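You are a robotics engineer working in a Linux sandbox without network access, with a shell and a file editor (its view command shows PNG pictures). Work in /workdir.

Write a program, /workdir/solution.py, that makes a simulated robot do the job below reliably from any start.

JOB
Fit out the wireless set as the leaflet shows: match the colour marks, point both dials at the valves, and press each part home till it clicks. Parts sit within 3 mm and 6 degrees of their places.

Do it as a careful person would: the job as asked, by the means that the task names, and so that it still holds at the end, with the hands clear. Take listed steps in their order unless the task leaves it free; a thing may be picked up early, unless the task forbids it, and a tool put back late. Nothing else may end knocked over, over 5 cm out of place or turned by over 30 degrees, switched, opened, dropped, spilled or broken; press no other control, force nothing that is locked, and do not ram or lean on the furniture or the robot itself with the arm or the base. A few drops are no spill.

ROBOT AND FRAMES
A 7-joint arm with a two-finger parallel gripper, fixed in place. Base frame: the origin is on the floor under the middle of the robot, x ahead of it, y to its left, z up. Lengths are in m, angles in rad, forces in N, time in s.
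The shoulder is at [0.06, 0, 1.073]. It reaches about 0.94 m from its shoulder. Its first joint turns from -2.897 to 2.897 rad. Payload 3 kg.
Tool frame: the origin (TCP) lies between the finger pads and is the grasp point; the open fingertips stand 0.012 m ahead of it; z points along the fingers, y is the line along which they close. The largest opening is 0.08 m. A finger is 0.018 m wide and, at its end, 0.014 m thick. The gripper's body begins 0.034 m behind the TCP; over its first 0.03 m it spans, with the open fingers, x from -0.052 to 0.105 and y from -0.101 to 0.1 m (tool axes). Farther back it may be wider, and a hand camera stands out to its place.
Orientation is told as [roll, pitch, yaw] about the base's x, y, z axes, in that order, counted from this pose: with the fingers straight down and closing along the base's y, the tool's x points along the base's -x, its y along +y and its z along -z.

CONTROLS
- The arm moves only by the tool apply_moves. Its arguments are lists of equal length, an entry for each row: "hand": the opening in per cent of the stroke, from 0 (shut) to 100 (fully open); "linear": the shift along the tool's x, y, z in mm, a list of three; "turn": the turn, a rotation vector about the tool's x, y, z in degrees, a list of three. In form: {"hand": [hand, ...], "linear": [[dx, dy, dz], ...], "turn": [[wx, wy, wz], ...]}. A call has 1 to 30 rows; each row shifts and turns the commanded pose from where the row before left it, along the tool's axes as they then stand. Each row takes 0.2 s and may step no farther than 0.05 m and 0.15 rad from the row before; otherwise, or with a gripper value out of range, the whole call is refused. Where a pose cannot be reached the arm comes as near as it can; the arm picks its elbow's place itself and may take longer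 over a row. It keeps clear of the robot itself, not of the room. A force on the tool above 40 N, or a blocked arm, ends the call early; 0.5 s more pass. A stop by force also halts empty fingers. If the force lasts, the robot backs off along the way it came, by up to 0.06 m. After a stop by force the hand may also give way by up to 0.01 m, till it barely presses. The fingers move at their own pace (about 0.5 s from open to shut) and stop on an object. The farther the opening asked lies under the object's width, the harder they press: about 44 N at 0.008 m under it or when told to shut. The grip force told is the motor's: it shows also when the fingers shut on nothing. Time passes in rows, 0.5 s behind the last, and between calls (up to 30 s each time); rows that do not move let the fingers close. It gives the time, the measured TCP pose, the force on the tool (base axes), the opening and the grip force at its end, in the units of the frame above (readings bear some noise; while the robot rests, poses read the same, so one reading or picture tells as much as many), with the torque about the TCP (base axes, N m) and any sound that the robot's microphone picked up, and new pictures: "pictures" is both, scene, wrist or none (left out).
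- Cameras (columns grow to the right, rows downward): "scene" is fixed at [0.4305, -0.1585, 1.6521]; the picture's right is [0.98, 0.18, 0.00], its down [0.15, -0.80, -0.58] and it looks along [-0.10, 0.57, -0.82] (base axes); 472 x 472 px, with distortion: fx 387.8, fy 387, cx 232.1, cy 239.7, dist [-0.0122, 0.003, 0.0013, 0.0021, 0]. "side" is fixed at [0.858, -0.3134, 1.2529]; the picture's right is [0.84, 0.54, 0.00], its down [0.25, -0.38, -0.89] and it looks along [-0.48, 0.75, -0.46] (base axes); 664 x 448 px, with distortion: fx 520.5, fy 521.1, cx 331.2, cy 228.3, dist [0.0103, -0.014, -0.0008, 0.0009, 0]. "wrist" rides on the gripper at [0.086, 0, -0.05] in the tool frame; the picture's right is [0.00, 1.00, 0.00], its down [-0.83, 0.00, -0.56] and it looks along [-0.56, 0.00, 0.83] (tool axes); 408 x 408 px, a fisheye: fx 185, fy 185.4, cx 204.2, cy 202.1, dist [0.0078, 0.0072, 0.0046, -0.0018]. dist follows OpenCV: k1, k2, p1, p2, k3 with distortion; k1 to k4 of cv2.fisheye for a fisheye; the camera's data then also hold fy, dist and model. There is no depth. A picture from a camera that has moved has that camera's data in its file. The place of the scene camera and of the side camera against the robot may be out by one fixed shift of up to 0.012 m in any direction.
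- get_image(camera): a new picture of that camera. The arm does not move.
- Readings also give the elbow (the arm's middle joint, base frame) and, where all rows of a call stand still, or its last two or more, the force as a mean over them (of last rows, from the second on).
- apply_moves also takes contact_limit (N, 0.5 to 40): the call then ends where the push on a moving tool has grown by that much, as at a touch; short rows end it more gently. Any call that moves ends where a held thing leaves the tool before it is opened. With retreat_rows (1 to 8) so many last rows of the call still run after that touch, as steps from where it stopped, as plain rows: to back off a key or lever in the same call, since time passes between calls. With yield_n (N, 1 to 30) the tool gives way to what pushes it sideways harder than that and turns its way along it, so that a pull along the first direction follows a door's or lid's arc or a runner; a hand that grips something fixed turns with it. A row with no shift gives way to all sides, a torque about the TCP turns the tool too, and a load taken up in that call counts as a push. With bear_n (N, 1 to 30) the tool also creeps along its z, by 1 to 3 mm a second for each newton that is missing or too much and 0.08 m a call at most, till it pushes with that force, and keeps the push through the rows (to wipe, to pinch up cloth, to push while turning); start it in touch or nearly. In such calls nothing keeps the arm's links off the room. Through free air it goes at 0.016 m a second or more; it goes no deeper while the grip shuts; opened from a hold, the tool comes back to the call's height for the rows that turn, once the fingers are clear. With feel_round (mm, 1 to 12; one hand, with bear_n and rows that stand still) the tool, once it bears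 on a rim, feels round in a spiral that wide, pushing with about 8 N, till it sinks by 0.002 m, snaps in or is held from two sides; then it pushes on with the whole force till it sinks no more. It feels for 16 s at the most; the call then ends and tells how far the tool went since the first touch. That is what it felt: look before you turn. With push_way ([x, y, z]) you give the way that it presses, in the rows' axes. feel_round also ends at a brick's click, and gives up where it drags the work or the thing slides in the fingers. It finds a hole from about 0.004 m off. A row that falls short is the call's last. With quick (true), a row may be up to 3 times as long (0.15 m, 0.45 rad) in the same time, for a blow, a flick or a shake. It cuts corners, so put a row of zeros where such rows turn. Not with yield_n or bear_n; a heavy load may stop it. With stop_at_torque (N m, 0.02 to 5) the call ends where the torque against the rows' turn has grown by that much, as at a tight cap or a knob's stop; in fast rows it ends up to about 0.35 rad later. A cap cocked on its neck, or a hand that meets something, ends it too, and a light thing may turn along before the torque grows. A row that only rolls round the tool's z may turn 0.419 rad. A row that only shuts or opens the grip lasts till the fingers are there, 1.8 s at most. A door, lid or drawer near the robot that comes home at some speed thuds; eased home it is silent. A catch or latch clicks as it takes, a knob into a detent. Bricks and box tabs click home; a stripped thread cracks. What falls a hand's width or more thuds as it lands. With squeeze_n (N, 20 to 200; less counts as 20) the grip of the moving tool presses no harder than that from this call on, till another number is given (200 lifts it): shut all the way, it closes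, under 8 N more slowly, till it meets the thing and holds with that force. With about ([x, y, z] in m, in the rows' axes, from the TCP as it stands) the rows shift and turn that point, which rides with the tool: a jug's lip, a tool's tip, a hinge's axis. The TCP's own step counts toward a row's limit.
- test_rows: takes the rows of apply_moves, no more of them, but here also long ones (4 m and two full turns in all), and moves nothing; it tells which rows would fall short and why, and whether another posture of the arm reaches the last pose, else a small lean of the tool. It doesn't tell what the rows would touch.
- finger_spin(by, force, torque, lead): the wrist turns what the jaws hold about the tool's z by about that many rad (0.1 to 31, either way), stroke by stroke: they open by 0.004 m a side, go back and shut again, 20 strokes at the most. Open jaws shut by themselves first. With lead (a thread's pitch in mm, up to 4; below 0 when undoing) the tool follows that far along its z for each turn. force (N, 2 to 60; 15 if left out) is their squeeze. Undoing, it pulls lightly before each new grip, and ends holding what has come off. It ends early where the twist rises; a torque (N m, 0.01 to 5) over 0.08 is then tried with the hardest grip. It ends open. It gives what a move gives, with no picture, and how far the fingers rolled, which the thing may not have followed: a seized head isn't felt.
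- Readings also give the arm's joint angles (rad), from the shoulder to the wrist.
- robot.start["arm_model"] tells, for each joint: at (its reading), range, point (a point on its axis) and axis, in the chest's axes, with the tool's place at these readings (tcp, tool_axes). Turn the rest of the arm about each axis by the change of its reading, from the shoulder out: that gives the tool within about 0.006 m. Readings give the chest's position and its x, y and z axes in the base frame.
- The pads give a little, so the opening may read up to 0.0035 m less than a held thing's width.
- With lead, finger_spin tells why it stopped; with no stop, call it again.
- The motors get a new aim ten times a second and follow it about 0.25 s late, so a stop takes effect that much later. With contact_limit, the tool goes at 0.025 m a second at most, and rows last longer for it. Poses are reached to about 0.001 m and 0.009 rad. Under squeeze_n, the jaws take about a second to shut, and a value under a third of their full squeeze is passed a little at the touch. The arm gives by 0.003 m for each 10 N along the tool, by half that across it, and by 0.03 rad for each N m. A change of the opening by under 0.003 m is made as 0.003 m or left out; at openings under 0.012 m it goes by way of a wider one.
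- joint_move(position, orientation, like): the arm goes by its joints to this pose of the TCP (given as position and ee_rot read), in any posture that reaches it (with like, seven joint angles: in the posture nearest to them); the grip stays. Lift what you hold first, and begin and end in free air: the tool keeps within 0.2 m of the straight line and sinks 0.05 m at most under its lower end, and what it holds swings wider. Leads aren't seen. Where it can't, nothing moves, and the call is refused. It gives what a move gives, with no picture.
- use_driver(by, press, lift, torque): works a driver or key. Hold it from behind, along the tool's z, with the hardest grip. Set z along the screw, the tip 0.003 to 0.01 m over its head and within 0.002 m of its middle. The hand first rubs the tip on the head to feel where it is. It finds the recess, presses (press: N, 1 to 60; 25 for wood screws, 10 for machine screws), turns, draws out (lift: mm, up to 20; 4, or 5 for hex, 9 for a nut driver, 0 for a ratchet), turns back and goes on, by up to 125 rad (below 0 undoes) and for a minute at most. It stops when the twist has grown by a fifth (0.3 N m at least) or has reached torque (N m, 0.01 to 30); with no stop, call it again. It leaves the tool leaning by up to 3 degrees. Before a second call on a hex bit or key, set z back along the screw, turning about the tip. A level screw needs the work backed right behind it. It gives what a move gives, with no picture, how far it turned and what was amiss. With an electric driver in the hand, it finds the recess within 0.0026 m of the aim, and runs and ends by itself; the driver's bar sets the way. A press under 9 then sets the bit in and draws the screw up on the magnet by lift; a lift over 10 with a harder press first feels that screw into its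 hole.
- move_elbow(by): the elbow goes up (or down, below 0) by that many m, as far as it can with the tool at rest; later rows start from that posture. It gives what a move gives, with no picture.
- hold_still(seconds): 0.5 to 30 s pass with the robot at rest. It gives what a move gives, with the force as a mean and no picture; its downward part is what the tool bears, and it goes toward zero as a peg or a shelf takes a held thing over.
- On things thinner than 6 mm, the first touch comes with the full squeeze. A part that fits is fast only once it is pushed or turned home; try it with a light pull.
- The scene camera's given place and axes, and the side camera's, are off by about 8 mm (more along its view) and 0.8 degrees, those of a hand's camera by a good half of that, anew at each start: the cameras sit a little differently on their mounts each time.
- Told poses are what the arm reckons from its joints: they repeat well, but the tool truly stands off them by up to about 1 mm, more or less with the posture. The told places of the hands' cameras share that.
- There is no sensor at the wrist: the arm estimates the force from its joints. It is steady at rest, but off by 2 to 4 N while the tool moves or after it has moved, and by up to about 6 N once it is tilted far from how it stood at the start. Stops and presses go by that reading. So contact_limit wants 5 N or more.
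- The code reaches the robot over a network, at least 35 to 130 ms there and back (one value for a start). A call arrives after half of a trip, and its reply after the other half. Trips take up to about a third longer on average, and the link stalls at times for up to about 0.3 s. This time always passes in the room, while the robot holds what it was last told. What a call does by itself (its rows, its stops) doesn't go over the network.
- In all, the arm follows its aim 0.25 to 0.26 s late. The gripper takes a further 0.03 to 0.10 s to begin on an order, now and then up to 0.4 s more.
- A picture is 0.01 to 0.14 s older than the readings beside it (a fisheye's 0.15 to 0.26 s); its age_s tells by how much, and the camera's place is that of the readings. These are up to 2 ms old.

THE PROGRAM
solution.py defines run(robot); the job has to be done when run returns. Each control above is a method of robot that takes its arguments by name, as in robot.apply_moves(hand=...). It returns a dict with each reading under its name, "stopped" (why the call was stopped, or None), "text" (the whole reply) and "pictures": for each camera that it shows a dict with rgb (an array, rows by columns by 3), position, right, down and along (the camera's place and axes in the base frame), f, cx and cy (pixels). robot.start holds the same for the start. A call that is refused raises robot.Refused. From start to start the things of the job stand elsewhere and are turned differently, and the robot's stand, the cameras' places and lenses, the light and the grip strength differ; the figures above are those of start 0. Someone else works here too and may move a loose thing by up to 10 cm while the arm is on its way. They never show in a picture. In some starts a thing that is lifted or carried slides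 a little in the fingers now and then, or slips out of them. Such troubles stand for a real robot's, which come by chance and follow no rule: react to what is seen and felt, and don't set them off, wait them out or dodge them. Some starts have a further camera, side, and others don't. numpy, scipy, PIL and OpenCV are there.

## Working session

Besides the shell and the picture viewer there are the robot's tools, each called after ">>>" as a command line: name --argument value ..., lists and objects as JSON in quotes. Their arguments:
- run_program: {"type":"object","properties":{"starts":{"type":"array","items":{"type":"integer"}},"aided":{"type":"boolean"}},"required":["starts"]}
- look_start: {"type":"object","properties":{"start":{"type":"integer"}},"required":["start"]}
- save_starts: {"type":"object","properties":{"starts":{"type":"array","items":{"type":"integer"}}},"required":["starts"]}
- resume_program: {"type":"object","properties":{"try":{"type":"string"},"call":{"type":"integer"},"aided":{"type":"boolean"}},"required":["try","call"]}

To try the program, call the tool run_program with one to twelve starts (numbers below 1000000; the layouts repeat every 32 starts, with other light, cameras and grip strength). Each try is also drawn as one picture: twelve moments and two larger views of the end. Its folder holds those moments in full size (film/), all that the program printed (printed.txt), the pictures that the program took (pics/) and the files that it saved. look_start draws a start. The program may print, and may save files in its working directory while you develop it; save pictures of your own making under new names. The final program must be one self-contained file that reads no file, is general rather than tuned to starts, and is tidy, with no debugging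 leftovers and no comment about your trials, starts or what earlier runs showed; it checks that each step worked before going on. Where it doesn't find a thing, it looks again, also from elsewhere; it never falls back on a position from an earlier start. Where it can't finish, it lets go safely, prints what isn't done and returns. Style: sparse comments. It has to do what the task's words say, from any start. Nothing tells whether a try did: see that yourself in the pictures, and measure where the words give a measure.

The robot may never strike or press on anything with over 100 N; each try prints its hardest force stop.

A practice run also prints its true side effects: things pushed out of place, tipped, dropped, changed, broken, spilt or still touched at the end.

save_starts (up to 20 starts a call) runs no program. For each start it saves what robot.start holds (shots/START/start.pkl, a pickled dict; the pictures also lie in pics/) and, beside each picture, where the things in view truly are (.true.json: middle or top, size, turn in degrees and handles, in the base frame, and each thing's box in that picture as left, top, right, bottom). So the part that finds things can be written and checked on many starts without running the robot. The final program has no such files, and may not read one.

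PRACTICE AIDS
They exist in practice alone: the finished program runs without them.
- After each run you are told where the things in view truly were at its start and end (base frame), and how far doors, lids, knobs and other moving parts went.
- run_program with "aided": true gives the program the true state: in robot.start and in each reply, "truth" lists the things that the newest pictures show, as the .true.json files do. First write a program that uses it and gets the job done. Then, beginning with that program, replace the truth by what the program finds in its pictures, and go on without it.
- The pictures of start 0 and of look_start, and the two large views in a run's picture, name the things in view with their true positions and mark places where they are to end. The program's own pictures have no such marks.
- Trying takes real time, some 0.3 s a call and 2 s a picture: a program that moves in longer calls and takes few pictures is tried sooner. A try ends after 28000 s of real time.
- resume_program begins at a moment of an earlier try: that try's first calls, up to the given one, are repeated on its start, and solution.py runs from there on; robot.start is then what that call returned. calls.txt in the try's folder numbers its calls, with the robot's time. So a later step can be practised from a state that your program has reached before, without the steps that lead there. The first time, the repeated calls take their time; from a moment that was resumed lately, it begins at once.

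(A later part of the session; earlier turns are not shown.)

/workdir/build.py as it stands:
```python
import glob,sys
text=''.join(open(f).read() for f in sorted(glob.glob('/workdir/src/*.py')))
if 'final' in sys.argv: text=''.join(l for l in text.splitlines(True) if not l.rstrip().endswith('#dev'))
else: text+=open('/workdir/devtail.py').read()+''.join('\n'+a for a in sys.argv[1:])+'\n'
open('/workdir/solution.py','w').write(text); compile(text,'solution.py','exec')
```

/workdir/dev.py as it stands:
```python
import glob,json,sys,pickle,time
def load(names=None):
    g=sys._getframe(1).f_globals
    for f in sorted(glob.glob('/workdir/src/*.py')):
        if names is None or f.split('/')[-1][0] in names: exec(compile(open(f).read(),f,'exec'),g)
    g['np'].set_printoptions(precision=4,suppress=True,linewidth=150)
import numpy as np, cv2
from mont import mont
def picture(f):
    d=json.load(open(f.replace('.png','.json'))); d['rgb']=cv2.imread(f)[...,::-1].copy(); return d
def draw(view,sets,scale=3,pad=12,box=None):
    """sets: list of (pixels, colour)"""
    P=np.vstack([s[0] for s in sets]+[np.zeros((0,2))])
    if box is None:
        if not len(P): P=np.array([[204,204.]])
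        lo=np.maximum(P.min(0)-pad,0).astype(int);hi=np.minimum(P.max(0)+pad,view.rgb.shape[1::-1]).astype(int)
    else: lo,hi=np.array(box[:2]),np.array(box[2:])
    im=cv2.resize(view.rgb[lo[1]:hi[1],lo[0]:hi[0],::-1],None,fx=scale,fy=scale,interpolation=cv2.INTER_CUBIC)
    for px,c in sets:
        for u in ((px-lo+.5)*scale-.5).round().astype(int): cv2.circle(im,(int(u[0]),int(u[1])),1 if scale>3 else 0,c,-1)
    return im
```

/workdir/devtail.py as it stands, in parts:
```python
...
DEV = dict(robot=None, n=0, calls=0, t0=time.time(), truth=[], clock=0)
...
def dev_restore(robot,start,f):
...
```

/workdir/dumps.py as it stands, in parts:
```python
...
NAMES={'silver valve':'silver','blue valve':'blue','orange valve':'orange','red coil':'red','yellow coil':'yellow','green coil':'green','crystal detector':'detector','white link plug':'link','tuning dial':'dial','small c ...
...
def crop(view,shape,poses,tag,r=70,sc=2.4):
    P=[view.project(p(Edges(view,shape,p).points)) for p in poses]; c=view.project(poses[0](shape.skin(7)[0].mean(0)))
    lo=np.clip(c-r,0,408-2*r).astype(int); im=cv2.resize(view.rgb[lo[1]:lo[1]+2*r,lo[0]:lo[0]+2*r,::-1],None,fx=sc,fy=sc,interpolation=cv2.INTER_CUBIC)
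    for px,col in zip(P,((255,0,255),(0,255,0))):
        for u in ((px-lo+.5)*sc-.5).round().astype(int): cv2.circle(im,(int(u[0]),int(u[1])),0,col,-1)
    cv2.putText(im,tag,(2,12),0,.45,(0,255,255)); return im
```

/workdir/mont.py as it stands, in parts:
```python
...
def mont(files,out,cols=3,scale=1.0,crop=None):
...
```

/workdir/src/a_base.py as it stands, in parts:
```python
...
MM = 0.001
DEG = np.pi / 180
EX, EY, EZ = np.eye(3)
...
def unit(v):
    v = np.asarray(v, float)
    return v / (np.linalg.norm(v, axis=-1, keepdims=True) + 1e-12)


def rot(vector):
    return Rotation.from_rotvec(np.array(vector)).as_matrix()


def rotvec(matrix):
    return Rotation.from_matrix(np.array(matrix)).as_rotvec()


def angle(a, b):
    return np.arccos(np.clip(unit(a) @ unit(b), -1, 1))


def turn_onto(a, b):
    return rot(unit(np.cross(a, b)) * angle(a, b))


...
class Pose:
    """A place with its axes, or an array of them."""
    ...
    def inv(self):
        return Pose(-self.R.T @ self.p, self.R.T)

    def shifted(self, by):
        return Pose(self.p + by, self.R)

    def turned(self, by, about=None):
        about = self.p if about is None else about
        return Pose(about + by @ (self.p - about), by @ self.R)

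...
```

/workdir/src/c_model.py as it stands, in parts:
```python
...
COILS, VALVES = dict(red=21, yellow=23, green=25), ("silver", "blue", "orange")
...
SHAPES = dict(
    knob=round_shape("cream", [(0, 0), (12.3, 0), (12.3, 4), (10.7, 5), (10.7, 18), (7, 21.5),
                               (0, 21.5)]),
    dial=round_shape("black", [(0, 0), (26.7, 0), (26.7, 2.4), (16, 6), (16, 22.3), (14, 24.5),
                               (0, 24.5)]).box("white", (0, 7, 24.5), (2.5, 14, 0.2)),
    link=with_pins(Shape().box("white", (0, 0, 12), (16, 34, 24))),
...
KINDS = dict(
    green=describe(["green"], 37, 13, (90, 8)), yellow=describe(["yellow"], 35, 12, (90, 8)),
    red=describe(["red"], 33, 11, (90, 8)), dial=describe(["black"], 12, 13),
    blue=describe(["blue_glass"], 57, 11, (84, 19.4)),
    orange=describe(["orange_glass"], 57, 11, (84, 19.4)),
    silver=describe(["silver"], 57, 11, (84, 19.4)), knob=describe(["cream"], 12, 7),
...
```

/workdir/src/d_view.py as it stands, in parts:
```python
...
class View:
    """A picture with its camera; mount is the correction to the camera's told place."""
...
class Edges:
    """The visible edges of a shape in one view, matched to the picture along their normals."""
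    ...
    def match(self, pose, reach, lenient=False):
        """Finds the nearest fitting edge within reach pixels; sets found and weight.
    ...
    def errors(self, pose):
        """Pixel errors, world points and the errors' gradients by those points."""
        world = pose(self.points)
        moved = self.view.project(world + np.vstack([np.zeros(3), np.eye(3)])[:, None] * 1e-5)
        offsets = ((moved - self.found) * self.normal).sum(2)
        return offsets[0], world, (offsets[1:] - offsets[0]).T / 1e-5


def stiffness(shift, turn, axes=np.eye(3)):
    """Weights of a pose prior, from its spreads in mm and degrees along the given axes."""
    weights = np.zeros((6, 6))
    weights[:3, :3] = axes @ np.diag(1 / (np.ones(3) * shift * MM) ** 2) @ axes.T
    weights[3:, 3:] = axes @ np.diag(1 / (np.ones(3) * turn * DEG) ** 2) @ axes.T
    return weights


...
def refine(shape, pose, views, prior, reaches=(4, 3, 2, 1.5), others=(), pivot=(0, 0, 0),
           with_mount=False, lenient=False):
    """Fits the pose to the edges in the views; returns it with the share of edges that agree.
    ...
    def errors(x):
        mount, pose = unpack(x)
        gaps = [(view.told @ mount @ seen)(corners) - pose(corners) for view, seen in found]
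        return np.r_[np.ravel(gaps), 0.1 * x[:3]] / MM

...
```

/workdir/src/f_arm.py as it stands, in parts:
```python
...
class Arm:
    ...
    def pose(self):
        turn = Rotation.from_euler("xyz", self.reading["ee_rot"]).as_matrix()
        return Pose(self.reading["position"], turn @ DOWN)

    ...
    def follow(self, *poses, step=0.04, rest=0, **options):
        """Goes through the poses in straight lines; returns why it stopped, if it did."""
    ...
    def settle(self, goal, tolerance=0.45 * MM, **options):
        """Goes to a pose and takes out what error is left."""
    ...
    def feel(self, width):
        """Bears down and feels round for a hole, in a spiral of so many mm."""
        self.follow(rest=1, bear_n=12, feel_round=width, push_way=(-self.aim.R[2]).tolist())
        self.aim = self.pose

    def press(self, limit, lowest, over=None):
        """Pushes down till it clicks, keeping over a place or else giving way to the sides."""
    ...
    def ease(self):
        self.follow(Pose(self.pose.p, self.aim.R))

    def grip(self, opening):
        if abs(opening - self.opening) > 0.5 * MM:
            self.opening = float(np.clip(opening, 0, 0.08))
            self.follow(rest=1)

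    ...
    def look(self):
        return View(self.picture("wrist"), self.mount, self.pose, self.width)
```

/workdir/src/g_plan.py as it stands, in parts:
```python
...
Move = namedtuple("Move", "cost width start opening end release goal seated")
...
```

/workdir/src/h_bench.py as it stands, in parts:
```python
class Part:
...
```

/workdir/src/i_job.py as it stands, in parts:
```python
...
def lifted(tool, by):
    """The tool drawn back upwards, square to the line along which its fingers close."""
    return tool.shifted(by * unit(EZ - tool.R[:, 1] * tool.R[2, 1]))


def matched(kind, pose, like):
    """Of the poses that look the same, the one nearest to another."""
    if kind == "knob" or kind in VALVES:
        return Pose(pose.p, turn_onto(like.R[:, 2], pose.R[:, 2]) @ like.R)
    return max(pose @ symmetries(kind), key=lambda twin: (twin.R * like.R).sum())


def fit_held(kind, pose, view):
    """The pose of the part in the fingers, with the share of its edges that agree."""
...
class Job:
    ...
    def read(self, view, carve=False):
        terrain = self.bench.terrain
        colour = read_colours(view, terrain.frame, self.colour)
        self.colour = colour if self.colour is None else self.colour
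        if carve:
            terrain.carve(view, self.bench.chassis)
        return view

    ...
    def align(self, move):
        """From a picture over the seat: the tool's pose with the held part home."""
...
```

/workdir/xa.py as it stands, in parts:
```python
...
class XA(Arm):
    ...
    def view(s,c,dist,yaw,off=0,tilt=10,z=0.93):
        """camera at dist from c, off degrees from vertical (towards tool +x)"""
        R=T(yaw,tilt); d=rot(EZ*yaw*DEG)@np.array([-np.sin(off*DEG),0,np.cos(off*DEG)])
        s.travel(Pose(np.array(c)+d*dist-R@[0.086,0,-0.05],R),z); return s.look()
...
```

```bash
cd /workdir; cat > rs_insert2.py <<'E'
def tell(job,tag):
    job.arm.look(); c=job.arm.pose.p
    t=min([t for t in DEV['truth'] if 'valve' in t['name']],key=lambda t:np.linalg.norm(c-t['centre'])); print(tag,t['centre'],t['tilt'],t['foot_top_z'],'tool',(job.arm.pose.p*1000).round(1),job.arm.force,job.arm.width,job.arm.clicked)
def run(robot):
    f='028_start53/d0460_align.pkl'
    job=dev_restore(robot,53,f); d=pickle.load(open('/workdir/runs/'+f,'rb')); arm=job.arm; arm.opening=0
    tool=Pose(*d['views'][0][1:3]); part=Part(d['part'][0],tool.inv()@Pose(*d['part'][1:]),.8); job.held=part
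    seat=Pose(*d['goal']); seat=matched(part.kind,seat,Pose(*d['part'][1:])); end=seat@part.pose.inv()
    move=Move(0,.04,end,.06,end,.052,seat,True); rim=.0125
    goal,seat=job.align(move); lowest=goal.p[2]-.0035; print('goal',goal.p*1000,'seat',seat.p*1000)
    arm.settle(goal.shifted((rim + 3.5 * MM) * EZ), 0.8 * MM, step=0.005)
    arm.follow(arm.aim.shifted(-0.01 * EZ), step=0.0025); arm.press(11, lowest); tell(job,'try')
    if arm.pose.p[2]-goal.p[2]>.0085: arm.feel(4); tell(job,'felt')
    arm.press(8,lowest); arm.ease(); tell(job,'eased')
    arm.grip(.050); tell(job,'open'); arm.follow(rest=4); tell(job,'open later')
    arm.settle(Pose(np.r_[goal.p[:2],arm.pose.p[2]],goal.R)); tell(job,'moved')
    arm.grip(0); tell(job,'shut')
    arm.press(33,lowest,goal.p); tell(job,'pressed'); arm.ease(); arm.grip(.052); tell(job,'end'); arm.follow(lifted(arm.aim,.03))
E
python3 build.py "$(cat rs_insert2.py)"
```

```text
(no output)
```

>>> resume_program --try "028_start53" --call 459 --aided true

```text
start 53: the program ran to its end; ended at 724 s after 28 calls; force stops 0; side effects: none; picture: runs/035_start53/film.png
truly, at the start (base frame, m): silver valve middle [0.496, 0.434, 0.758], turned -100.0 degrees; blue valve middle [0.699, 0.306, 0.791], turned -94.0 degrees; silver valve middle [0.704, 0.372, 0.791], turned -94.0 degrees; orange valve middle [0.709, 0.438, 0.791], turned -94.0 degrees; silver valve middle [0.409, 0.327, 0.758], turned 137.0 degrees; red coil middle [0.423, -0.028, 0.748], turned -73.0 degrees; yellow coil middle [0.466, -0.226, 0.748], turned 116.0 degrees; green coil middle [0.551, -0.056, 0.748], turned -146.0 degrees; crystal detector middle [0.489, -0.013, 0.748], turned 86.0 degrees; white link plug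 middle [0.838, -0.201, 0.748], turned 164.0 degrees; white link plug middle [0.392, -0.205, 0.748], turned -91.0 degrees; tuning dial middle [0.546, 0.25, 0.752], turned -104.0 degrees; tuning dial middle [0.535, 0.063, 0.752], turned -121.0 degrees; small cream knob middle [0.747, -0.188, 0.75], turned -52.0 degrees; small cream knob middle [0.496, 0.141, 0.75], turned -21.0 degrees; small cream knob middle [0.645, -0.321, 0.75], turned -47.0 degrees
truly, at the end (base frame, m): silver valve middle [0.496, 0.434, 0.758], turned -100.0 degrees; blue valve middle [0.781, 0.142, 0.824], turned -36.0 degrees; silver valve middle [0.78, 0.204, 0.824], turned 173.0 degrees; orange valve middle [0.709, 0.438, 0.791], turned -94.0 degrees; silver valve middle [0.409, 0.327, 0.758], turned 137.0 degrees; red coil middle [0.714, 0.202, 0.815], turned -90.0 degrees; yellow coil middle [0.714, 0.148, 0.817], turned -90.0 degrees; green coil middle [0.714, 0.094, 0.819], turned -91.0 degrees; crystal detector middle [0.714, 0.042, 0.803], turned 90.0 degrees; white link plug middle [0.714, -0.048, 0.8], turned -90.0 degrees; white link plug middle [0.714, -0.004, 0.8], turned -90.0 degrees; tuning dial middle [0.642, 0.198, 0.794], turned -90.0 degrees; tuning dial middle [0.642, -0.038, 0.794], turned -90.0 degrees; small cream knob middle [0.642, 0.13, 0.793], turned 141.0 degrees; small cream knob middle [0.642, 0.08, 0.793], turned 19.0 degrees; small cream knob middle [0.642, 0.03, 0.793], turned -60.0 degrees
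goal [780.3 143.1 841.6] seat [780.4 142.8 779.6]
try [0.782, 0.141, 0.834] 5 [0.789, 0.88] tool [779.6 143.  851.9] [-0.7 -2.8 10.6] 0.0381 False
felt [0.78, 0.142, 0.828] 0 [0.785, 0.872] tool [779.  143.9 845.7] [ 0.5 -1.1  1.1] 0.0381 False
eased [0.78, 0.142, 0.828] 0 [0.785, 0.872] tool [779.1 143.9 845.7] [ 0.2 -1.4  1. ] 0.0381 False
open [0.78, 0.142, 0.828] 0 [0.785, 0.872] tool [779.1 143.8 845.6] [ 0.2 -1.5  0.3] 0.0501 False
open later [0.78, 0.142, 0.828] 0 [0.785, 0.872] tool [779.1 143.9 845.7] [ 0.2 -1.5  0.4] 0.0501 False
moved [0.78, 0.142, 0.828] 0 [0.785, 0.872] tool [780.3 142.7 845.8] [-1.9 -1.2 -0.9] 0.0501 False
shut [0.78, 0.143, 0.829] 1 [0.785, 0.873] tool [780.4 142.8 845.9] [-1.7 -1.4 -1.1] 0.0381 False
pressed [0.78, 0.143, 0.824] 1 [0.78, 0.868] tool [780.6 142.9 840.8] [-4.2 -5.5 16.8] 0.0381 True
end [0.781, 0.142, 0.824] 1 [0.78, 0.868] tool [780.7 142.7 840.8] [-0.4 -2.4  0.2] 0.0521 True
```

```bash
cd /workdir; python3 - <<'E'
s=open('rs_insert2.py').read()
a=s.index("    arm.press(8,lowest); arm.ease()"); b=s.index("    arm.press(33")
s=s[:a]+'''    for d in ((7,0),(-7,0),(0,7),(0,-7),(5,5)):
        arm.press(8,lowest); arm.follow(arm.aim.shifted(np.r_[d,0]*MM*1.3),step=.002); arm.ease(); tell(job,'tilted %s'%(d,))
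        arm.grip(.054); tell(job,'open')
        arm.settle(Pose(np.r_[goal.p[:2],goal.p[2]+.0045],goal.R)); tell(job,'moved')
        arm.grip(0); tell(job,'shut')
'''+s[b:]
open('rs_insert3.py','w').write(s)
E
python3 build.py "$(cat rs_insert3.py)"
```

```text
(no output)
```

>>> resume_program --try "028_start53" --call 459 --aided true

```text
start 53: the program ran to its end; ended at 765 s after 80 calls; force stops 0; side effects: none; picture: runs/036_start53/film.png
truly, at the start (base frame, m): silver valve middle [0.496, 0.434, 0.758], turned -100.0 degrees; blue valve middle [0.699, 0.306, 0.791], turned -94.0 degrees; silver valve middle [0.704, 0.372, 0.791], turned -94.0 degrees; orange valve middle [0.709, 0.438, 0.791], turned -94.0 degrees; silver valve middle [0.409, 0.327, 0.758], turned 137.0 degrees; red coil middle [0.423, -0.028, 0.748], turned -73.0 degrees; yellow coil middle [0.466, -0.226, 0.748], turned 116.0 degrees; green coil middle [0.551, -0.056, 0.748], turned -146.0 degrees; crystal detector middle [0.489, -0.013, 0.748], turned 86.0 degrees; white link plug middle [0.838, -0.201, 0.748], turned 164.0 degrees; white link plug middle [0.392, -0.205, 0.748], turned -91.0 degrees; tuning dial middle [0.546, 0.25, 0.752], turned -104.0 degrees; tuning dial middle [0.535, 0.063, 0.752], turned -121.0 degrees; small cream knob middle [0.747, -0.188, 0.75], turned -52.0 degrees; small cream knob middle [0.496, 0.141, 0.75], turned -21.0 degrees; small cream knob middle [0.645, -0.321, 0.75], turned -47.0 degrees
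truly, at the end (base frame, m): silver valve middle [0.496, 0.434, 0.758], turned -100.0 degrees; blue valve middle [0.789, 0.136, 0.829], turned -36.0 degrees; silver valve middle [0.78, 0.204, 0.824], turned 173.0 degrees; orange valve middle [0.709, 0.438, 0.791], turned -94.0 degrees; silver valve middle [0.409, 0.327, 0.758], turned 137.0 degrees; red coil middle [0.714, 0.202, 0.815], turned -90.0 degrees; yellow coil middle [0.714, 0.148, 0.817], turned -90.0 degrees; green coil middle [0.714, 0.094, 0.819], turned -91.0 degrees; crystal detector middle [0.714, 0.042, 0.803], turned 90.0 degrees; white link plug middle [0.714, -0.048, 0.8], turned -90.0 degrees; white link plug middle [0.714, -0.004, 0.8], turned -90.0 degrees; tuning dial middle [0.642, 0.198, 0.794], turned -90.0 degrees; tuning dial middle [0.642, -0.038, 0.794], turned -90.0 degrees; small cream knob middle [0.642, 0.13, 0.793], turned 141.0 degrees; small cream knob middle [0.642, 0.08, 0.793], turned 19.0 degrees; small cream knob middle [0.642, 0.03, 0.793], turned -60.0 degrees
goal [780.2 143.1 841.7] seat [780.4 142.8 779.6]
try [0.782, 0.141, 0.834] 5 [0.789, 0.88] tool [780.  143.2 851.9] [-3.5 -3.2 10. ] 0.0381 False
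felt [0.779, 0.14, 0.828] 2 [0.784, 0.873] tool [777.6 141.  845.4] [-1.5 -0.8  0.4] 0.0381 False
tilted (7, 0) [0.783, 0.138, 0.828] 7 [0.782, 0.874] tool [782.8 137.3 845.2] [-4.5 -2.8  4.3] 0.0381 False
open [0.784, 0.134, 0.829] 13 [0.781, 0.877] tool [782.8 137.2 845.2] [-1.5 -0.7  2.4] 0.054 False
moved [0.784, 0.134, 0.829] 13 [0.781, 0.877] tool [780.4 142.8 844.9] [-1.2 -1.5  1.3] 0.054 False
shut [0.787, 0.137, 0.83] 11 [0.783, 0.876] tool [780.7 143.1 846.2] [-1.5 -2.4  3. ] 0.0381 False
tilted (-7, 0) [0.783, 0.14, 0.83] 4 [0.785, 0.875] tool [775.2 147.2 846.5] [ 3.1 -0.4 -0.7] 0.0381 False
open [0.783, 0.14, 0.83] 4 [0.785, 0.875] tool [774.8 146.2 846.3] [-0.3 -1.4 -1.4] 0.054 False
moved [0.783, 0.14, 0.83] 4 [0.785, 0.875] tool [780.1 143.1 846.6] [-1.1 -0.9 -0.5] 0.054 False
shut [0.783, 0.14, 0.83] 4 [0.785, 0.875] tool [780.1 143.1 846.4] [-0.8 -0.8 -0.5] 0.0381 False
tilted (0, 7) [0.782, 0.141, 0.829] 3 [0.784, 0.874] tool [779.5 144.5 845.5] [-3.1 -2.3  0.3] 0.0381 False
open [0.784, 0.141, 0.829] 5 [0.783, 0.875] tool [780.7 145.1 845.3] [-1.6 -0.9  0.2] 0.054 False
moved [0.784, 0.141, 0.829] 5 [0.783, 0.875] tool [779.6 143.5 846.1] [-1.9 -1.3  0.2] 0.054 False
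shut [0.783, 0.14, 0.83] 5 [0.784, 0.875] tool [779.8 143.5 846.4] [-1.2 -2.4  0.5] 0.0381 False
tilted (0, -7) [0.784, 0.138, 0.829] 8 [0.783, 0.875] tool [781.8 140.6 845.5] [ 2.2 -0.5  2.7] 0.0381 False
open [0.785, 0.136, 0.829] 10 [0.782, 0.876] tool [781.3 139.7 844.4] [-0.7 -1.6  0.2] 0.0543 False
moved [0.785, 0.136, 0.829] 10 [0.782, 0.876] tool [780.4 142.9 845.9] [-0.9 -1.5  0.5] 0.0543 False
shut [0.786, 0.137, 0.829] 11 [0.783, 0.876] tool [780.6 142.8 845.9] [-1.  -1.6  0.8] 0.0381 False
tilted (5, 5) [0.788, 0.137, 0.829] 13 [0.782, 0.876] tool [783.1 142.3 845.5] [-4.  -2.8  1.8] 0.0381 False
open [0.788, 0.137, 0.829] 13 [0.782, 0.876] tool [783.3 143.4 845.3] [-2.2 -0.9 -0.4] 0.054 False
moved [0.788, 0.137, 0.829] 13 [0.782, 0.876] tool [780.5 142.8 846.1] [-1.8 -1.7  0. ] 0.054 False
shut [0.787, 0.136, 0.829] 13 [0.782, 0.876] tool [780.7 143.  846.2] [-0.7 -1.4  0.6] 0.0381 False
pressed [0.787, 0.137, 0.828] 12 [0.781, 0.874] tool [780.4 144.2 844.2] [ 0.  -6.8 32.1] 0.0378 False
end [0.789, 0.136, 0.828] 16 [0.781, 0.876] tool [780.4 144.5 843.1] [-1.2 -2.1  1. ] 0.0518 False
```

```bash
cd /workdir; sed -n '/^class Edges/,/^def calibrate/p' src/d_view.py | head -150; grep -n "def stiffness" -A8 src/*.py
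```

```text
class Edges:
    """The visible edges of a shape in one view, matched to the picture along their normals."""

    def __init__(self, view, shape, pose, others=()):
        edges = shape.edges(pose.inv()(view.pose.p), 0.9 / view.focal[0])
        world = pose(edges[0])
        good = view.sees(world)
        for other, at in others:
            good &= ~view.hidden(world, other, at, 2 * MM)
        self.view = view
        self.points, self.tangents, self.across, sides = (a[good] for a in edges)
        self.distinct = sides[:, 0] != sides[:, 1]
        self.outward = self.across * np.diff((sides < 0) * 1.0)
        self.change = np.diff(TINT[np.maximum(sides, 0)], axis=1)[:, 0]
        self.plain = np.linalg.norm(self.change, axis=1) < 0.45

    def match(self, pose, reach, lenient=False):
        """Finds the nearest fitting edge within reach pixels; sets found and weight.

        With lenient, the colours on both sides of an edge may be any."""
        view, world = self.view, pose(self.points)
        at = view.project(world)
        along = unit(view.project(world + self.tangents @ pose.R.T * 1e-4) - at)
        normal = along[:, ::-1] * [1, -1]
        sideways = view.project(world + self.across @ pose.R.T * 1e-4) - at
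        self.normal = normal = normal * np.sign((normal * sideways).sum(1, keepdims=True))
        self.found, self.weight = at, np.zeros(len(at))
        if not len(at):
            return
        offsets = np.arange(-reach - 1, reach + 1.01, 0.25)
        line = at[:, None] + offsets[None, :, None] * normal[:, None]
        profile = sum(sample(view.image, line + s * along[:, None]) for s in (-0.7, 0, 0.7)) / 3
        slope = np.sqrt(profile + 0.03) * 1.5 if lenient else profile
        slope = (slope[:, 6:] - slope[:, :-6]) / 1.5
        strength = np.where(self.plain[:, None] | lenient, np.linalg.norm(slope, axis=2),
                            np.einsum("nkc,nc->nk", slope, unit(self.change)))
        offsets = offsets[4:-4]
        before, peak, after = strength[:, :-2], strength[:, 1:-1], strength[:, 2:]
        merit = np.where((peak >= before) & (peak > after), np.maximum(peak, 0), 0)
        best = (np.sqrt(merit) * np.exp(-0.5 * (offsets / (0.8 * reach)) ** 2)).argmax(1)
        rows = np.arange(len(at))
        before, peak, after, merit = (a[rows, best] for a in (before, peak, after, merit))
        fine = 0.125 * (after - before) / np.maximum(2 * peak - before - after, 1e-6)
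        self.found = at + normal * (offsets[best] + np.clip(fine, -0.125, 0.125))[:, None]
        self.weight = np.clip((merit - 0.03) / 0.15, 0, 1) * np.where(self.plain, 0.3, 1)

    def errors(self, pose):
        """Pixel errors, world points and the errors' gradients by those points."""
        world = pose(self.points)
        moved = self.view.project(world + np.vstack([np.zeros(3), np.eye(3)])[:, None] * 1e-5)
        offsets = ((moved - self.found) * self.normal).sum(2)
        return offsets[0], world, (offsets[1:] - offsets[0]).T / 1e-5


def stiffness(shift, turn, axes=np.eye(3)):
    """Weights of a pose prior, from its spreads in mm and degrees along the given axes."""
    weights = np.zeros((6, 6))
    weights[:3, :3] = axes @ np.diag(1 / (np.ones(3) * shift * MM) ** 2) @ axes.T
    weights[3:, 3:] = axes @ np.diag(1 / (np.ones(3) * turn * DEG) ** 2) @ axes.T
    return weights


FLAT = stiffness((30, 30, 0.05), (0.005, 0.005, 30))
UPRIGHT = stiffness(30, (0.005, 0.005, 30))
LOOSE = stiffness(30, 3)


def refine(shape, pose, views, prior, reaches=(4, 3, 2, 1.5), others=(), pivot=(0, 0, 0),
           with_mount=False, lenient=False):
    """Fits the pose to the edges in the views; returns it with the share of edges that agree.

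    With with_mount, the views' common mount is fitted too."""
    anchor, mount, share = pose, views[0].mount, 0.0
    size = 12 if with_mount else 6
    weights = np.zeros((12, 12))
    weights[:6, :6], weights[6:, 6:] = prior, stiffness((5, 5, 12), 0.6)
    for reach in reaches:
        rows, errors, trust, clear = [], [], [], []
        for view in views:
            edges = Edges(view, shape, pose, others)
            edges.match(pose, reach, lenient)
            error, world, slope = edges.errors(pose)
            eye = view.pose
            rows.append(np.c_[slope, np.cross(world - pose(pivot), slope),
                              -slope @ eye.R, -np.cross(world - eye.p, slope) @ eye.R])
            errors.append(error)
            trust.append(edges.weight)
            clear.append(edges.distinct)
        rows = np.vstack(rows)[:, :size]
        errors, trust, clear = (np.concatenate(a) for a in (errors, trust, clear))
        if clear.sum() < 8:
            return pose, 0.0
        off = np.r_[pose(pivot) - anchor(pivot), rotvec(pose.R @ anchor.R.T),
                    mount.p, rotvec(mount.R)][:size]
        step, hold = np.zeros(size), weights[:size, :size]
        for _ in range(6):
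            w = trust / (1 + ((errors + rows @ step) / (0.3 * reach)) ** 2)
            step = -np.linalg.solve(rows.T @ (rows * w[:, None]) + hold,
                                    rows.T @ (w * errors) + hold @ off)
        pose = pose.turned(rot(step[3:6]), pose(pivot)).shifted(step[:3])
        if with_mount:
            better = mount @ Pose(step[6:9], rot(step[9:]))
            mount.p, mount.R = better.p, better.R
        share = np.mean(((np.abs(errors + rows @ step) < 0.8 + 0.4 * lenient) & (trust > 0.1))[clear])
    return pose, share


def plan_view(view, xs, ys, z):
    """The picture laid onto a level plane, with the mask of what it shows."""
    points = np.stack(np.broadcast_arrays(xs[None, :], ys[:, None], z), -1)
    seen = view.sees(points.reshape(-1, 3)).reshape(points.shape[:2])
    return sample(view.image, view.project(points)) * seen[..., None], seen


def find_set(view, table, near=None):
    """The set's pose by its pattern of colour marks, with the strength of the match."""
    cell, centre, span = 4 * MM, (0.2, 0.0), 1.1
    if near is not None:
        cell, centre, span = 2 * MM, near.p[:2], 0.26
    xs, ys = (np.arange(c - span, c + span, cell) for c in centre)
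    plan = plan_view(view, xs, ys, table + DECK * MM)[0].astype(np.float32)
    ticks = np.arange(-round(0.2 / cell), round(0.2 / cell) + 1) * cell
    grid = np.stack(np.broadcast_arrays(ticks[None, :], ticks[:, None], -2.0), -1)
    material = SET.cast(2 * EZ, unit(grid.reshape(-1, 3)))[1].reshape(grid.shape[:2])
    pattern = TINT[np.maximum(material, 0)].astype(np.float32)

    def contrast(image):
        image = np.dstack([image.mean(2), 2 * (image[..., 0] - image[..., 1]),
                           2 * (image[..., 1] - image[..., 2])])
        return cv2.GaussianBlur(image, (0, 0), 1) - cv2.GaussianBlur(image, (0, 0), 0.02 / cell)

    plan, pattern, best = contrast(plan), contrast(pattern), (-1.0, None)
    pattern *= ndimage.binary_dilation(material >= 0, iterations=2)[..., None]
    facing = 0 if near is None else rotvec(near.R)[2] / DEG
    for turn in np.arange(0, 360, 4.0) if near is None else facing + np.arange(-5, 5.1, 1):
        spin = cv2.getRotationMatrix2D((len(ticks) // 2,) * 2, -turn, 1)
        match = cv2.matchTemplate(plan, cv2.warpAffine(pattern, spin, pattern.shape[:2]),
                                  cv2.TM_CCORR)
        energy = cv2.boxFilter((plan * plan).sum(2), -1, (int(0.28 / cell),) * 2, normalize=False)
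        half = len(ticks) // 2
        match /= np.sqrt((energy[half:-half, half:-half] + 20) * (pattern * pattern).sum())
        row, column = np.unravel_index(match.argmax(), match.shape)
        if match[row, column] > best[0]:
            where = (xs[column + half], ys[row + half], table)
            best = match[row, column], Pose(where, rot(EZ * turn * DEG))
    return best[1], best[0]


def calibrate(views, near):
src/d_view.py:128:def stiffness(shift, turn, axes=np.eye(3)):
src/d_view.py-129-    """Weights of a pose prior, from its spreads in mm and degrees along the given axes."""
src/d_view.py-130-    weights = np.zeros((6, 6))
src/d_view.py-131-    weights[:3, :3] = axes @ np.diag(1 / (np.ones(3) * shift * MM) ** 2) @ axes.T
src/d_view.py-132-    weights[3:, 3:] = axes @ np.diag(1 / (np.ones(3) * turn * DEG) ** 2) @ axes.T
src/d_view.py-133-    return weights
src/d_view.py-134-
src/d_view.py-135-
src/d_view.py-136-FLAT = stiffness((30, 30, 0.05), (0.005, 0.005, 30))
```

```bash
cd /workdir; cat > t69.py <<'E'
from dumps import *
import glob
out=[]
for f in sorted(glob.glob('runs/02[1-9]*/d*_align.pkl')+glob.glob('runs/03[14]*/d*_align.pkl')):
    d=pickle.load(open(f,'rb'))
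    if d['part'][0] not in VALVES: continue
    k=d['part'][0]; c=Pose(*d['part'][1:])(EZ*.0435); ts=[t for t in d['truth'] if NAMES.get(t['name'])==k]
    if not ts: continue
    t=min(ts,key=lambda t:np.linalg.norm(c-t['centre']))
    if np.linalg.norm(c-t['centre'])<.02:
        for key in ('terrain','loose'): d.pop(key)
        d['truth']=[t]; d['f']=f; out.append(d)
pickle.dump(out,open('valves.pkl','wb')); print(len(out),np.bincount([d['truth'][0]['tilt'] for d in out]))
ims=[]
for d in [d for d in out if d['truth'][0]['tilt']>=4][:20]:
    a,p,R,w,mp,mR=d['views'][0]; v=View(a,Pose(mp,mR),Pose(p,R),w); k=d['part'][0]; P=Pose(*d['part'][1:]); f,sh=fit_held(k,P,v)
    ims.append(crop(v,SHAPES[k],[f],'%s t%d %.2f'%(d['f'][5:16],d['truth'][0]['tilt'],sh),95,1.7))
mont(ims,'v/a.png',5,1)
E
python3 t69.py
```

```text
449 [199 203  13  11  12   7   4]
```

View /workdir/v/a.png

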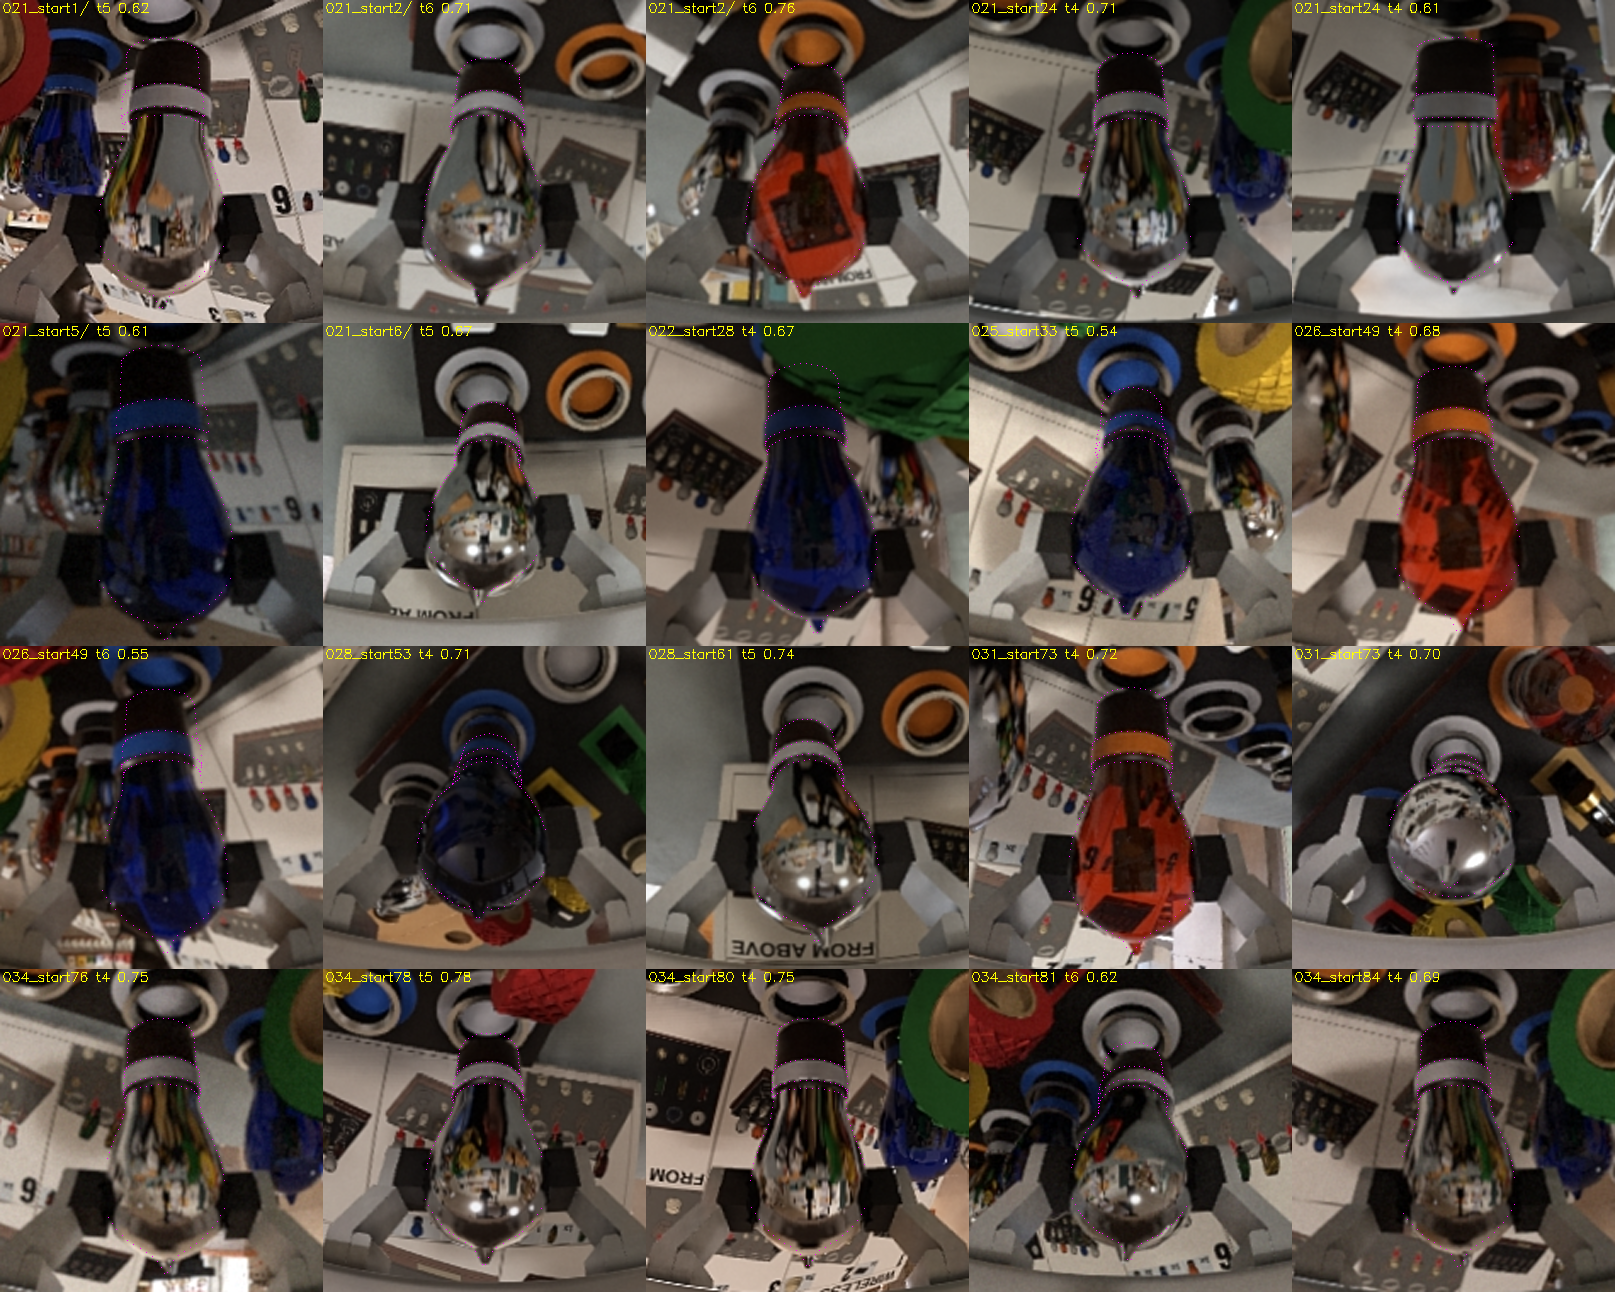

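```bash
cd /workdir; cat > t70.py <<'E'
from dumps import *
import time,sys
from multiprocessing import Pool
Dn=pickle.load(open('valves.pkl','rb'))
def fits(d,turn,shift,offs,reaches):
    a,p,R,w,mp,mR=d['views'][0]; view=View(a,Pose(mp,mR),Pose(p,R),w); kind=d['part'][0]; pose=Pose(*d['part'][1:])
    sight, closing = unit(pose(KINDS[kind].middle) - view.pose.p), view.tool.R[:, 1]
    across = unit(np.cross(closing, sight)); axes = np.c_[across, closing, np.cross(across, closing)]
    prior = stiffness(shift, turn, axes); z=pose.R[:,2]; side=unit(np.cross(closing,z)); out=[]
    for u,v in offs:
        s=pose.turned(rot((u*closing+v*side)*DEG),view.tool.p)
        f,sh=refine(SHAPES[kind],s,[view],prior,reaches,pivot=s.inv()(view.tool.p),lenient=True)
        e=Edges(view,SHAPES[kind],f); e.match(f,2,True); er=e.errors(f)[0]
        sc=(e.weight*np.exp(-.5*(er/.6)**2)).mean()
        r=rotvec(turn_onto(z,f.R[:,2]))/DEG
        out.append((sh,sc,r@closing,r@side,angle(f.R[:,2],EZ)/DEG,*((f(EZ*.0435)-d['truth'][0]['centre'])/MM),*((f(pose.inv()(view.tool.p))-view.tool.p)@view.tool.R/MM)))
    return np.array(out)
OFFS=[(0,0),(4,0),(-4,0),(0,4),(0,-4),(3,3),(3,-3),(-3,3),(-3,-3)]
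def job(d): return [fits(d,.5,(1,.2,.2),OFFS[:1],(6,4,3,2)),fits(d,3,(1,.3,.5),OFFS,(5,4,3,2,2))]
if __name__=='__main__':
    t=time.time(); R=Pool(2).map(job,Dn); print(time.time()-t); pickle.dump(R,open('vf.pkl','wb'))
E
python3 t70.py; cat > t71.py <<'E'
import pickle,numpy as np
np.set_printoptions(precision=1,suppress=True,linewidth=170)
Dn=pickle.load(open('valves.pkl','rb')); R=pickle.load(open('vf.pkl','rb')); T=np.array([d['truth'][0]['tilt'] for d in Dn])
def show(tag,F):
    F=np.array(F); print(tag,' '.join('t%d: %.1f±%.1f'%(t,F[T==t,4].mean(),F[T==t,4].std()) for t in range(7)),'| low: rot',F[T<2,2:4].mean(0),F[T<2,2:4].std(0),'n>2.5:',(F[T<2,4]>2.5).sum(),'cen',F[T<2,5:8].std(0),F[T>2,5:8].std(0))
show('old  ',[r[0][0] for r in R]); show('loose',[r[1][0] for r in R]); show('best ',[r[1][r[1][:,1].argmax()] for r in R])
for d,r,t in zip(Dn,R,T):
    if t>=3: b=r[1][r[1][:,1].argmax()]; print(d['f'][5:22],d['part'][0][:3],t,'old %.2f'%r[0][0,1],r[0][0,2:5],'loose %.2f'%r[1][0,1],r[1][0,2:5],'best %.2f'%b[1],b[2:5],b[5:8],b[8:])
E
python3 t71.py
```

```text
101.6950511932373
old   t0: 0.4±0.2 t1: 0.5±0.3 t2: 0.7±0.5 t3: 1.2±0.5 t4: 1.4±0.6 t5: 1.2±0.7 t6: 0.9±0.1 | low: rot [-0.   0.1] [0.3 0.4] n>2.5: 0 cen [0.8 0.8 0.9] [1.  1.  1.1]
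loose t0: 1.0±0.7 t1: 1.2±0.8 t2: 2.0±0.8 t3: 2.8±0.7 t4: 3.2±0.8 t5: 3.0±1.3 t6: 3.3±0.4 | low: rot [-0.1  0.1] [1.1 0.8] n>2.5: 24 cen [0.8 0.8 0.9] [1.1 1.1 1.2]
best  t0: 1.8±2.0 t1: 2.0±1.9 t2: 2.6±1.2 t3: 2.9±0.8 t4: 3.7±0.9 t5: 4.5±0.7 t6: 4.1±1.5 | low: rot [-0.1  0.3] [2.4 1.3] n>2.5: 84 cen [0.9 0.9 0.9] [0.9 1.  1.1]
021_start0/d0653_ sil 3 old 0.43 [-0.   2.2  2.1] loose 0.49 [-0.3  3.1  3. ] best 0.50 [-0.5  3.1  3. ] [-0.2  1.8  1. ] [0.3 0.1 0.6]
021_start1/d0690_ sil 5 old 0.29 [0.2 0.5 0.7] loose 0.29 [ 0.6 -0.6  0.6] best 0.49 [-2.1  4.8  5.4] [-0.6  1.   2. ] [ 0.2 -0.1  0.1]
021_start2/d0502_ sil 6 old 0.34 [-0.5  0.9  0.9] loose 0.40 [-3.6  1.8  4. ] best 0.40 [-3.7  1.8  4.2] [ 3.   2.7 -1.1] [-1.   0.  -1.4]
021_start2/d0532_ ora 6 old 0.48 [-0.2  1.1  0.9] loose 0.50 [-2.4  1.8  3. ] best 0.51 [-0.4  1.6  1.6] [0.8 0.5 0.8] [-1.3  0.  -1.4]
021_start24/d0602 sil 4 old 0.34 [-0.2 -0.9  0.8] loose 0.39 [-2.3 -1.8  2.8] best 0.39 [-2.3 -2.   3. ] [ 0.3 -0.7 -0.4] [0.2 0.2 0.1]
021_start24/d0672 sil 4 old 0.32 [-0.4  0.5  0.7] loose 0.41 [-4.   0.6  4.1] best 0.41 [-4.4  0.7  4.5] [ 0.1 -1.2  0.2] [-0.8  0.  -0.9]
021_start5/d0561_ blu 5 old 0.28 [ 0.  -0.8  0.9] loose 0.30 [-0.3 -1.4  1.5] best 0.40 [-2.1 -4.8  5.3] [-0.1  0.5  2.9] [1.  0.2 0.4]
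021_start6/d0450_ sil 5 old 0.29 [-0.2  2.2  2.2] loose 0.40 [-0.3  4.4  4.5] best 0.41 [-0.3  4.8  4.8] [1.6 0.2 0.8] [-1.5 -0.  -1.9]
022_start28/d0598 sil 3 old 0.29 [ 0.2 -0.8  1. ] loose 0.34 [ 1.  -1.4  2. ] best 0.34 [ 1.  -1.4  2. ] [-0.6 -0.1  0. ] [-0.3 -0.  -0.4]
022_start28/d0700 blu 4 old 0.38 [ 0.1 -2.1  2.2] loose 0.50 [-0.9 -3.3  3.5] best 0.50 [-1.3 -3.3  3.6] [-0.5 -0.1  1.9] [0.6 0.2 0.5]
024_start18/d0555 sil 3 old 0.31 [-0.2  1.1  1.3] loose 0.35 [-2.   2.3  3.2] best 0.36 [-2.4  2.7  3.8] [2.3 0.5 0.2] [-0.9 -0.  -1.2]
025_start33/d0628 blu 5 old 0.30 [0.1 1.  0.9] loose 0.31 [1.2 3.  3.1] best 0.44 [0.9 4.6 4.5] [ 0.4 -0.8  3.1] [-0.   0.1 -1. ]
025_start36/d0493 sil 3 old 0.35 [-0.1 -1.1  1.1] loose 0.37 [-0.3 -1.8  1.9] best 0.37 [-0.3 -1.8  1.9] [ 1.3 -0.8  0.5] [-1.3  0.1 -1.6]
026_start47/d0662 sil 3 old 0.21 [-0.2  0.4  0.6] loose 0.26 [-3.4  1.8  4.1] best 0.27 [-3.5  1.9  4.2] [ 1.  -0.   2.5] [-0.3 -0.2 -0.4]
026_start49/d0582 ora 4 old 0.42 [ 0.2 -1.2  1.2] loose 0.41 [ 1.6 -2.5  2.9] best 0.44 [-0.2 -2.9  2.9] [-0.  -0.1  2.4] [0.6 0.4 0.4]
026_start49/d0714 blu 6 old 0.27 [ 0.3 -0.8  0.8] loose 0.33 [ 2.8 -1.6  3.1] best 0.46 [-0.  -5.5  5.5] [-0.   0.3  1.9] [0.8 0.1 0.7]
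028_start53/d0460 blu 4 old 0.35 [-0.   0.5  0.6] loose 0.33 [-0.5  0.9  1.2] best 0.44 [ 5.9 -1.3  5.9] [-0.6  1.  -0.5] [-0.6 -0.5 -1.3]
028_start57/d0613 sil 3 old 0.32 [-0.2  1.4  1.6] loose 0.40 [-1.5  2.9  3.4] best 0.40 [-1.7  2.9  3.5] [ 0.9 -0.   0.7] [-0.5  0.  -0.7]
028_start58/d0567 sil 3 old 0.37 [-0.2 -0.4  0.7] loose 0.45 [-3.5 -0.9  3.7] best 0.45 [-3.9 -1.   4. ] [0.3 1.8 2. ] [-0.4 -0.1 -0.5]
028_start61/d0465 sil 5 old 0.35 [ 0.1 -2.4  2.2] loose 0.42 [ 0.6 -3.7  3.6] best 0.42 [ 0.6 -3.7  3.6] [ 1.8 -0.9 -0.4] [-0.8 -0.2 -1.4]
028_start61/d0653 sil 3 old 0.32 [-0.7  0.6  1. ] loose 0.39 [-1.6  1.5  2.3] best 0.39 [-1.6  1.5  2.3] [ 0.1 -0.9 -0.6] [-0.5  0.  -0.6]
031_start69/d0510 ora 3 old 0.54 [-0.6  0.3  0.5] loose 0.61 [-2.9  0.4  2.8] best 0.62 [-2.6  0.6  2.6] [0.4 0.7 1.8] [-0.6 -0.4 -0.9]
031_start71/d0425 ora 3 old 0.56 [-0.2 -1.3  1.5] loose 0.61 [-0.8 -2.   2.4] best 0.61 [-0.6 -2.   2.3] [0.1 0.3 1.4] [0.2 0.2 0.3]
031_start73/d0725 ora 4 old 0.42 [-0.4 -0.3  0.7] loose 0.49 [-4.1 -1.3  4.5] best 0.51 [-4.3 -1.5  4.8] [0.5 0.8 1.6] [-0.5  0.5 -0.8]
031_start73/d0749 sil 4 old 0.30 [-0.4  0.6  0.9] loose 0.44 [-1.3  2.4  2.8] best 0.44 [-1.3  2.4  2.8] [-0.6  1.1 -0.8] [-0.3  0.2 -0.4]
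031_start91/d0712 sil 3 old 0.42 [-0.4 -1.5  1.3] loose 0.44 [-1.5 -2.1  2.3] best 0.44 [-1.2 -2.1  2.1] [-0.2  0.8  0.4] [-0.5  0.1 -0.6]
034_start76/d0453 sil 4 old 0.32 [-0.  -2.2  2.3] loose 0.40 [-0.6 -3.3  3.4] best 0.42 [-1.3 -3.3  3.6] [-0.1  0.3  1.9] [ 0.6 -0.   0.6]
034_start78/d0634 sil 5 old 0.42 [-0.7  0.6  1.1] loose 0.48 [-3.9  0.7  4.1] best 0.48 [-4.2  0.4  4.3] [0.4 1.4 0.1] [-0.6  0.3 -1. ]
034_start80/d0443 sil 4 old 0.44 [-0.4  0.9  1.1] loose 0.49 [-2.9  1.1  3.1] best 0.50 [-3.2  1.   3.3] [1.2 1.3 1.5] [-0.1  0.2 -0.3]
034_start81/d0543 sil 6 old 0.22 [-0.1  0.8  0.8] loose 0.30 [-2.7  2.   3.2] best 0.42 [-3.3  3.9  5. ] [ 1.5 -1.2 -0.1] [-0.8  0.2 -1.2]
034_start84/d0590 sil 4 old 0.35 [-0.1 -1.6  1.8] loose 0.41 [-1.1 -3.1  3.5] best 0.42 [-1.1 -3.2  3.6] [ 0.2 -0.8  1.1] [0.3 0.2 0.3]
034_start87/d0537 blu 5 old 0.29 [ 0.1 -0.5  0.4] loose 0.33 [ 0.6 -3.4  3.3] best 0.33 [ 0.6 -3.4  3.3] [-1.7 -2.4  1. ] [ 0.4  0.4 -0.1]
034_start88/d0603 blu 4 old 0.50 [-0.   2.4  2.3] loose 0.53 [0.5 3.6 3.6] best 0.53 [0.  3.6 3.5] [-0.3  0.9  0.7] [ 0.1  0.1 -0.2]
034_start88/d0656 sil 4 old 0.37 [0.2 2.  2. ] loose 0.42 [0.8 3.  3.1] best 0.43 [0.9 3.1 3.1] [-0.7 -0.7  2.2] [ 0.2 -0.1  0.3]
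```

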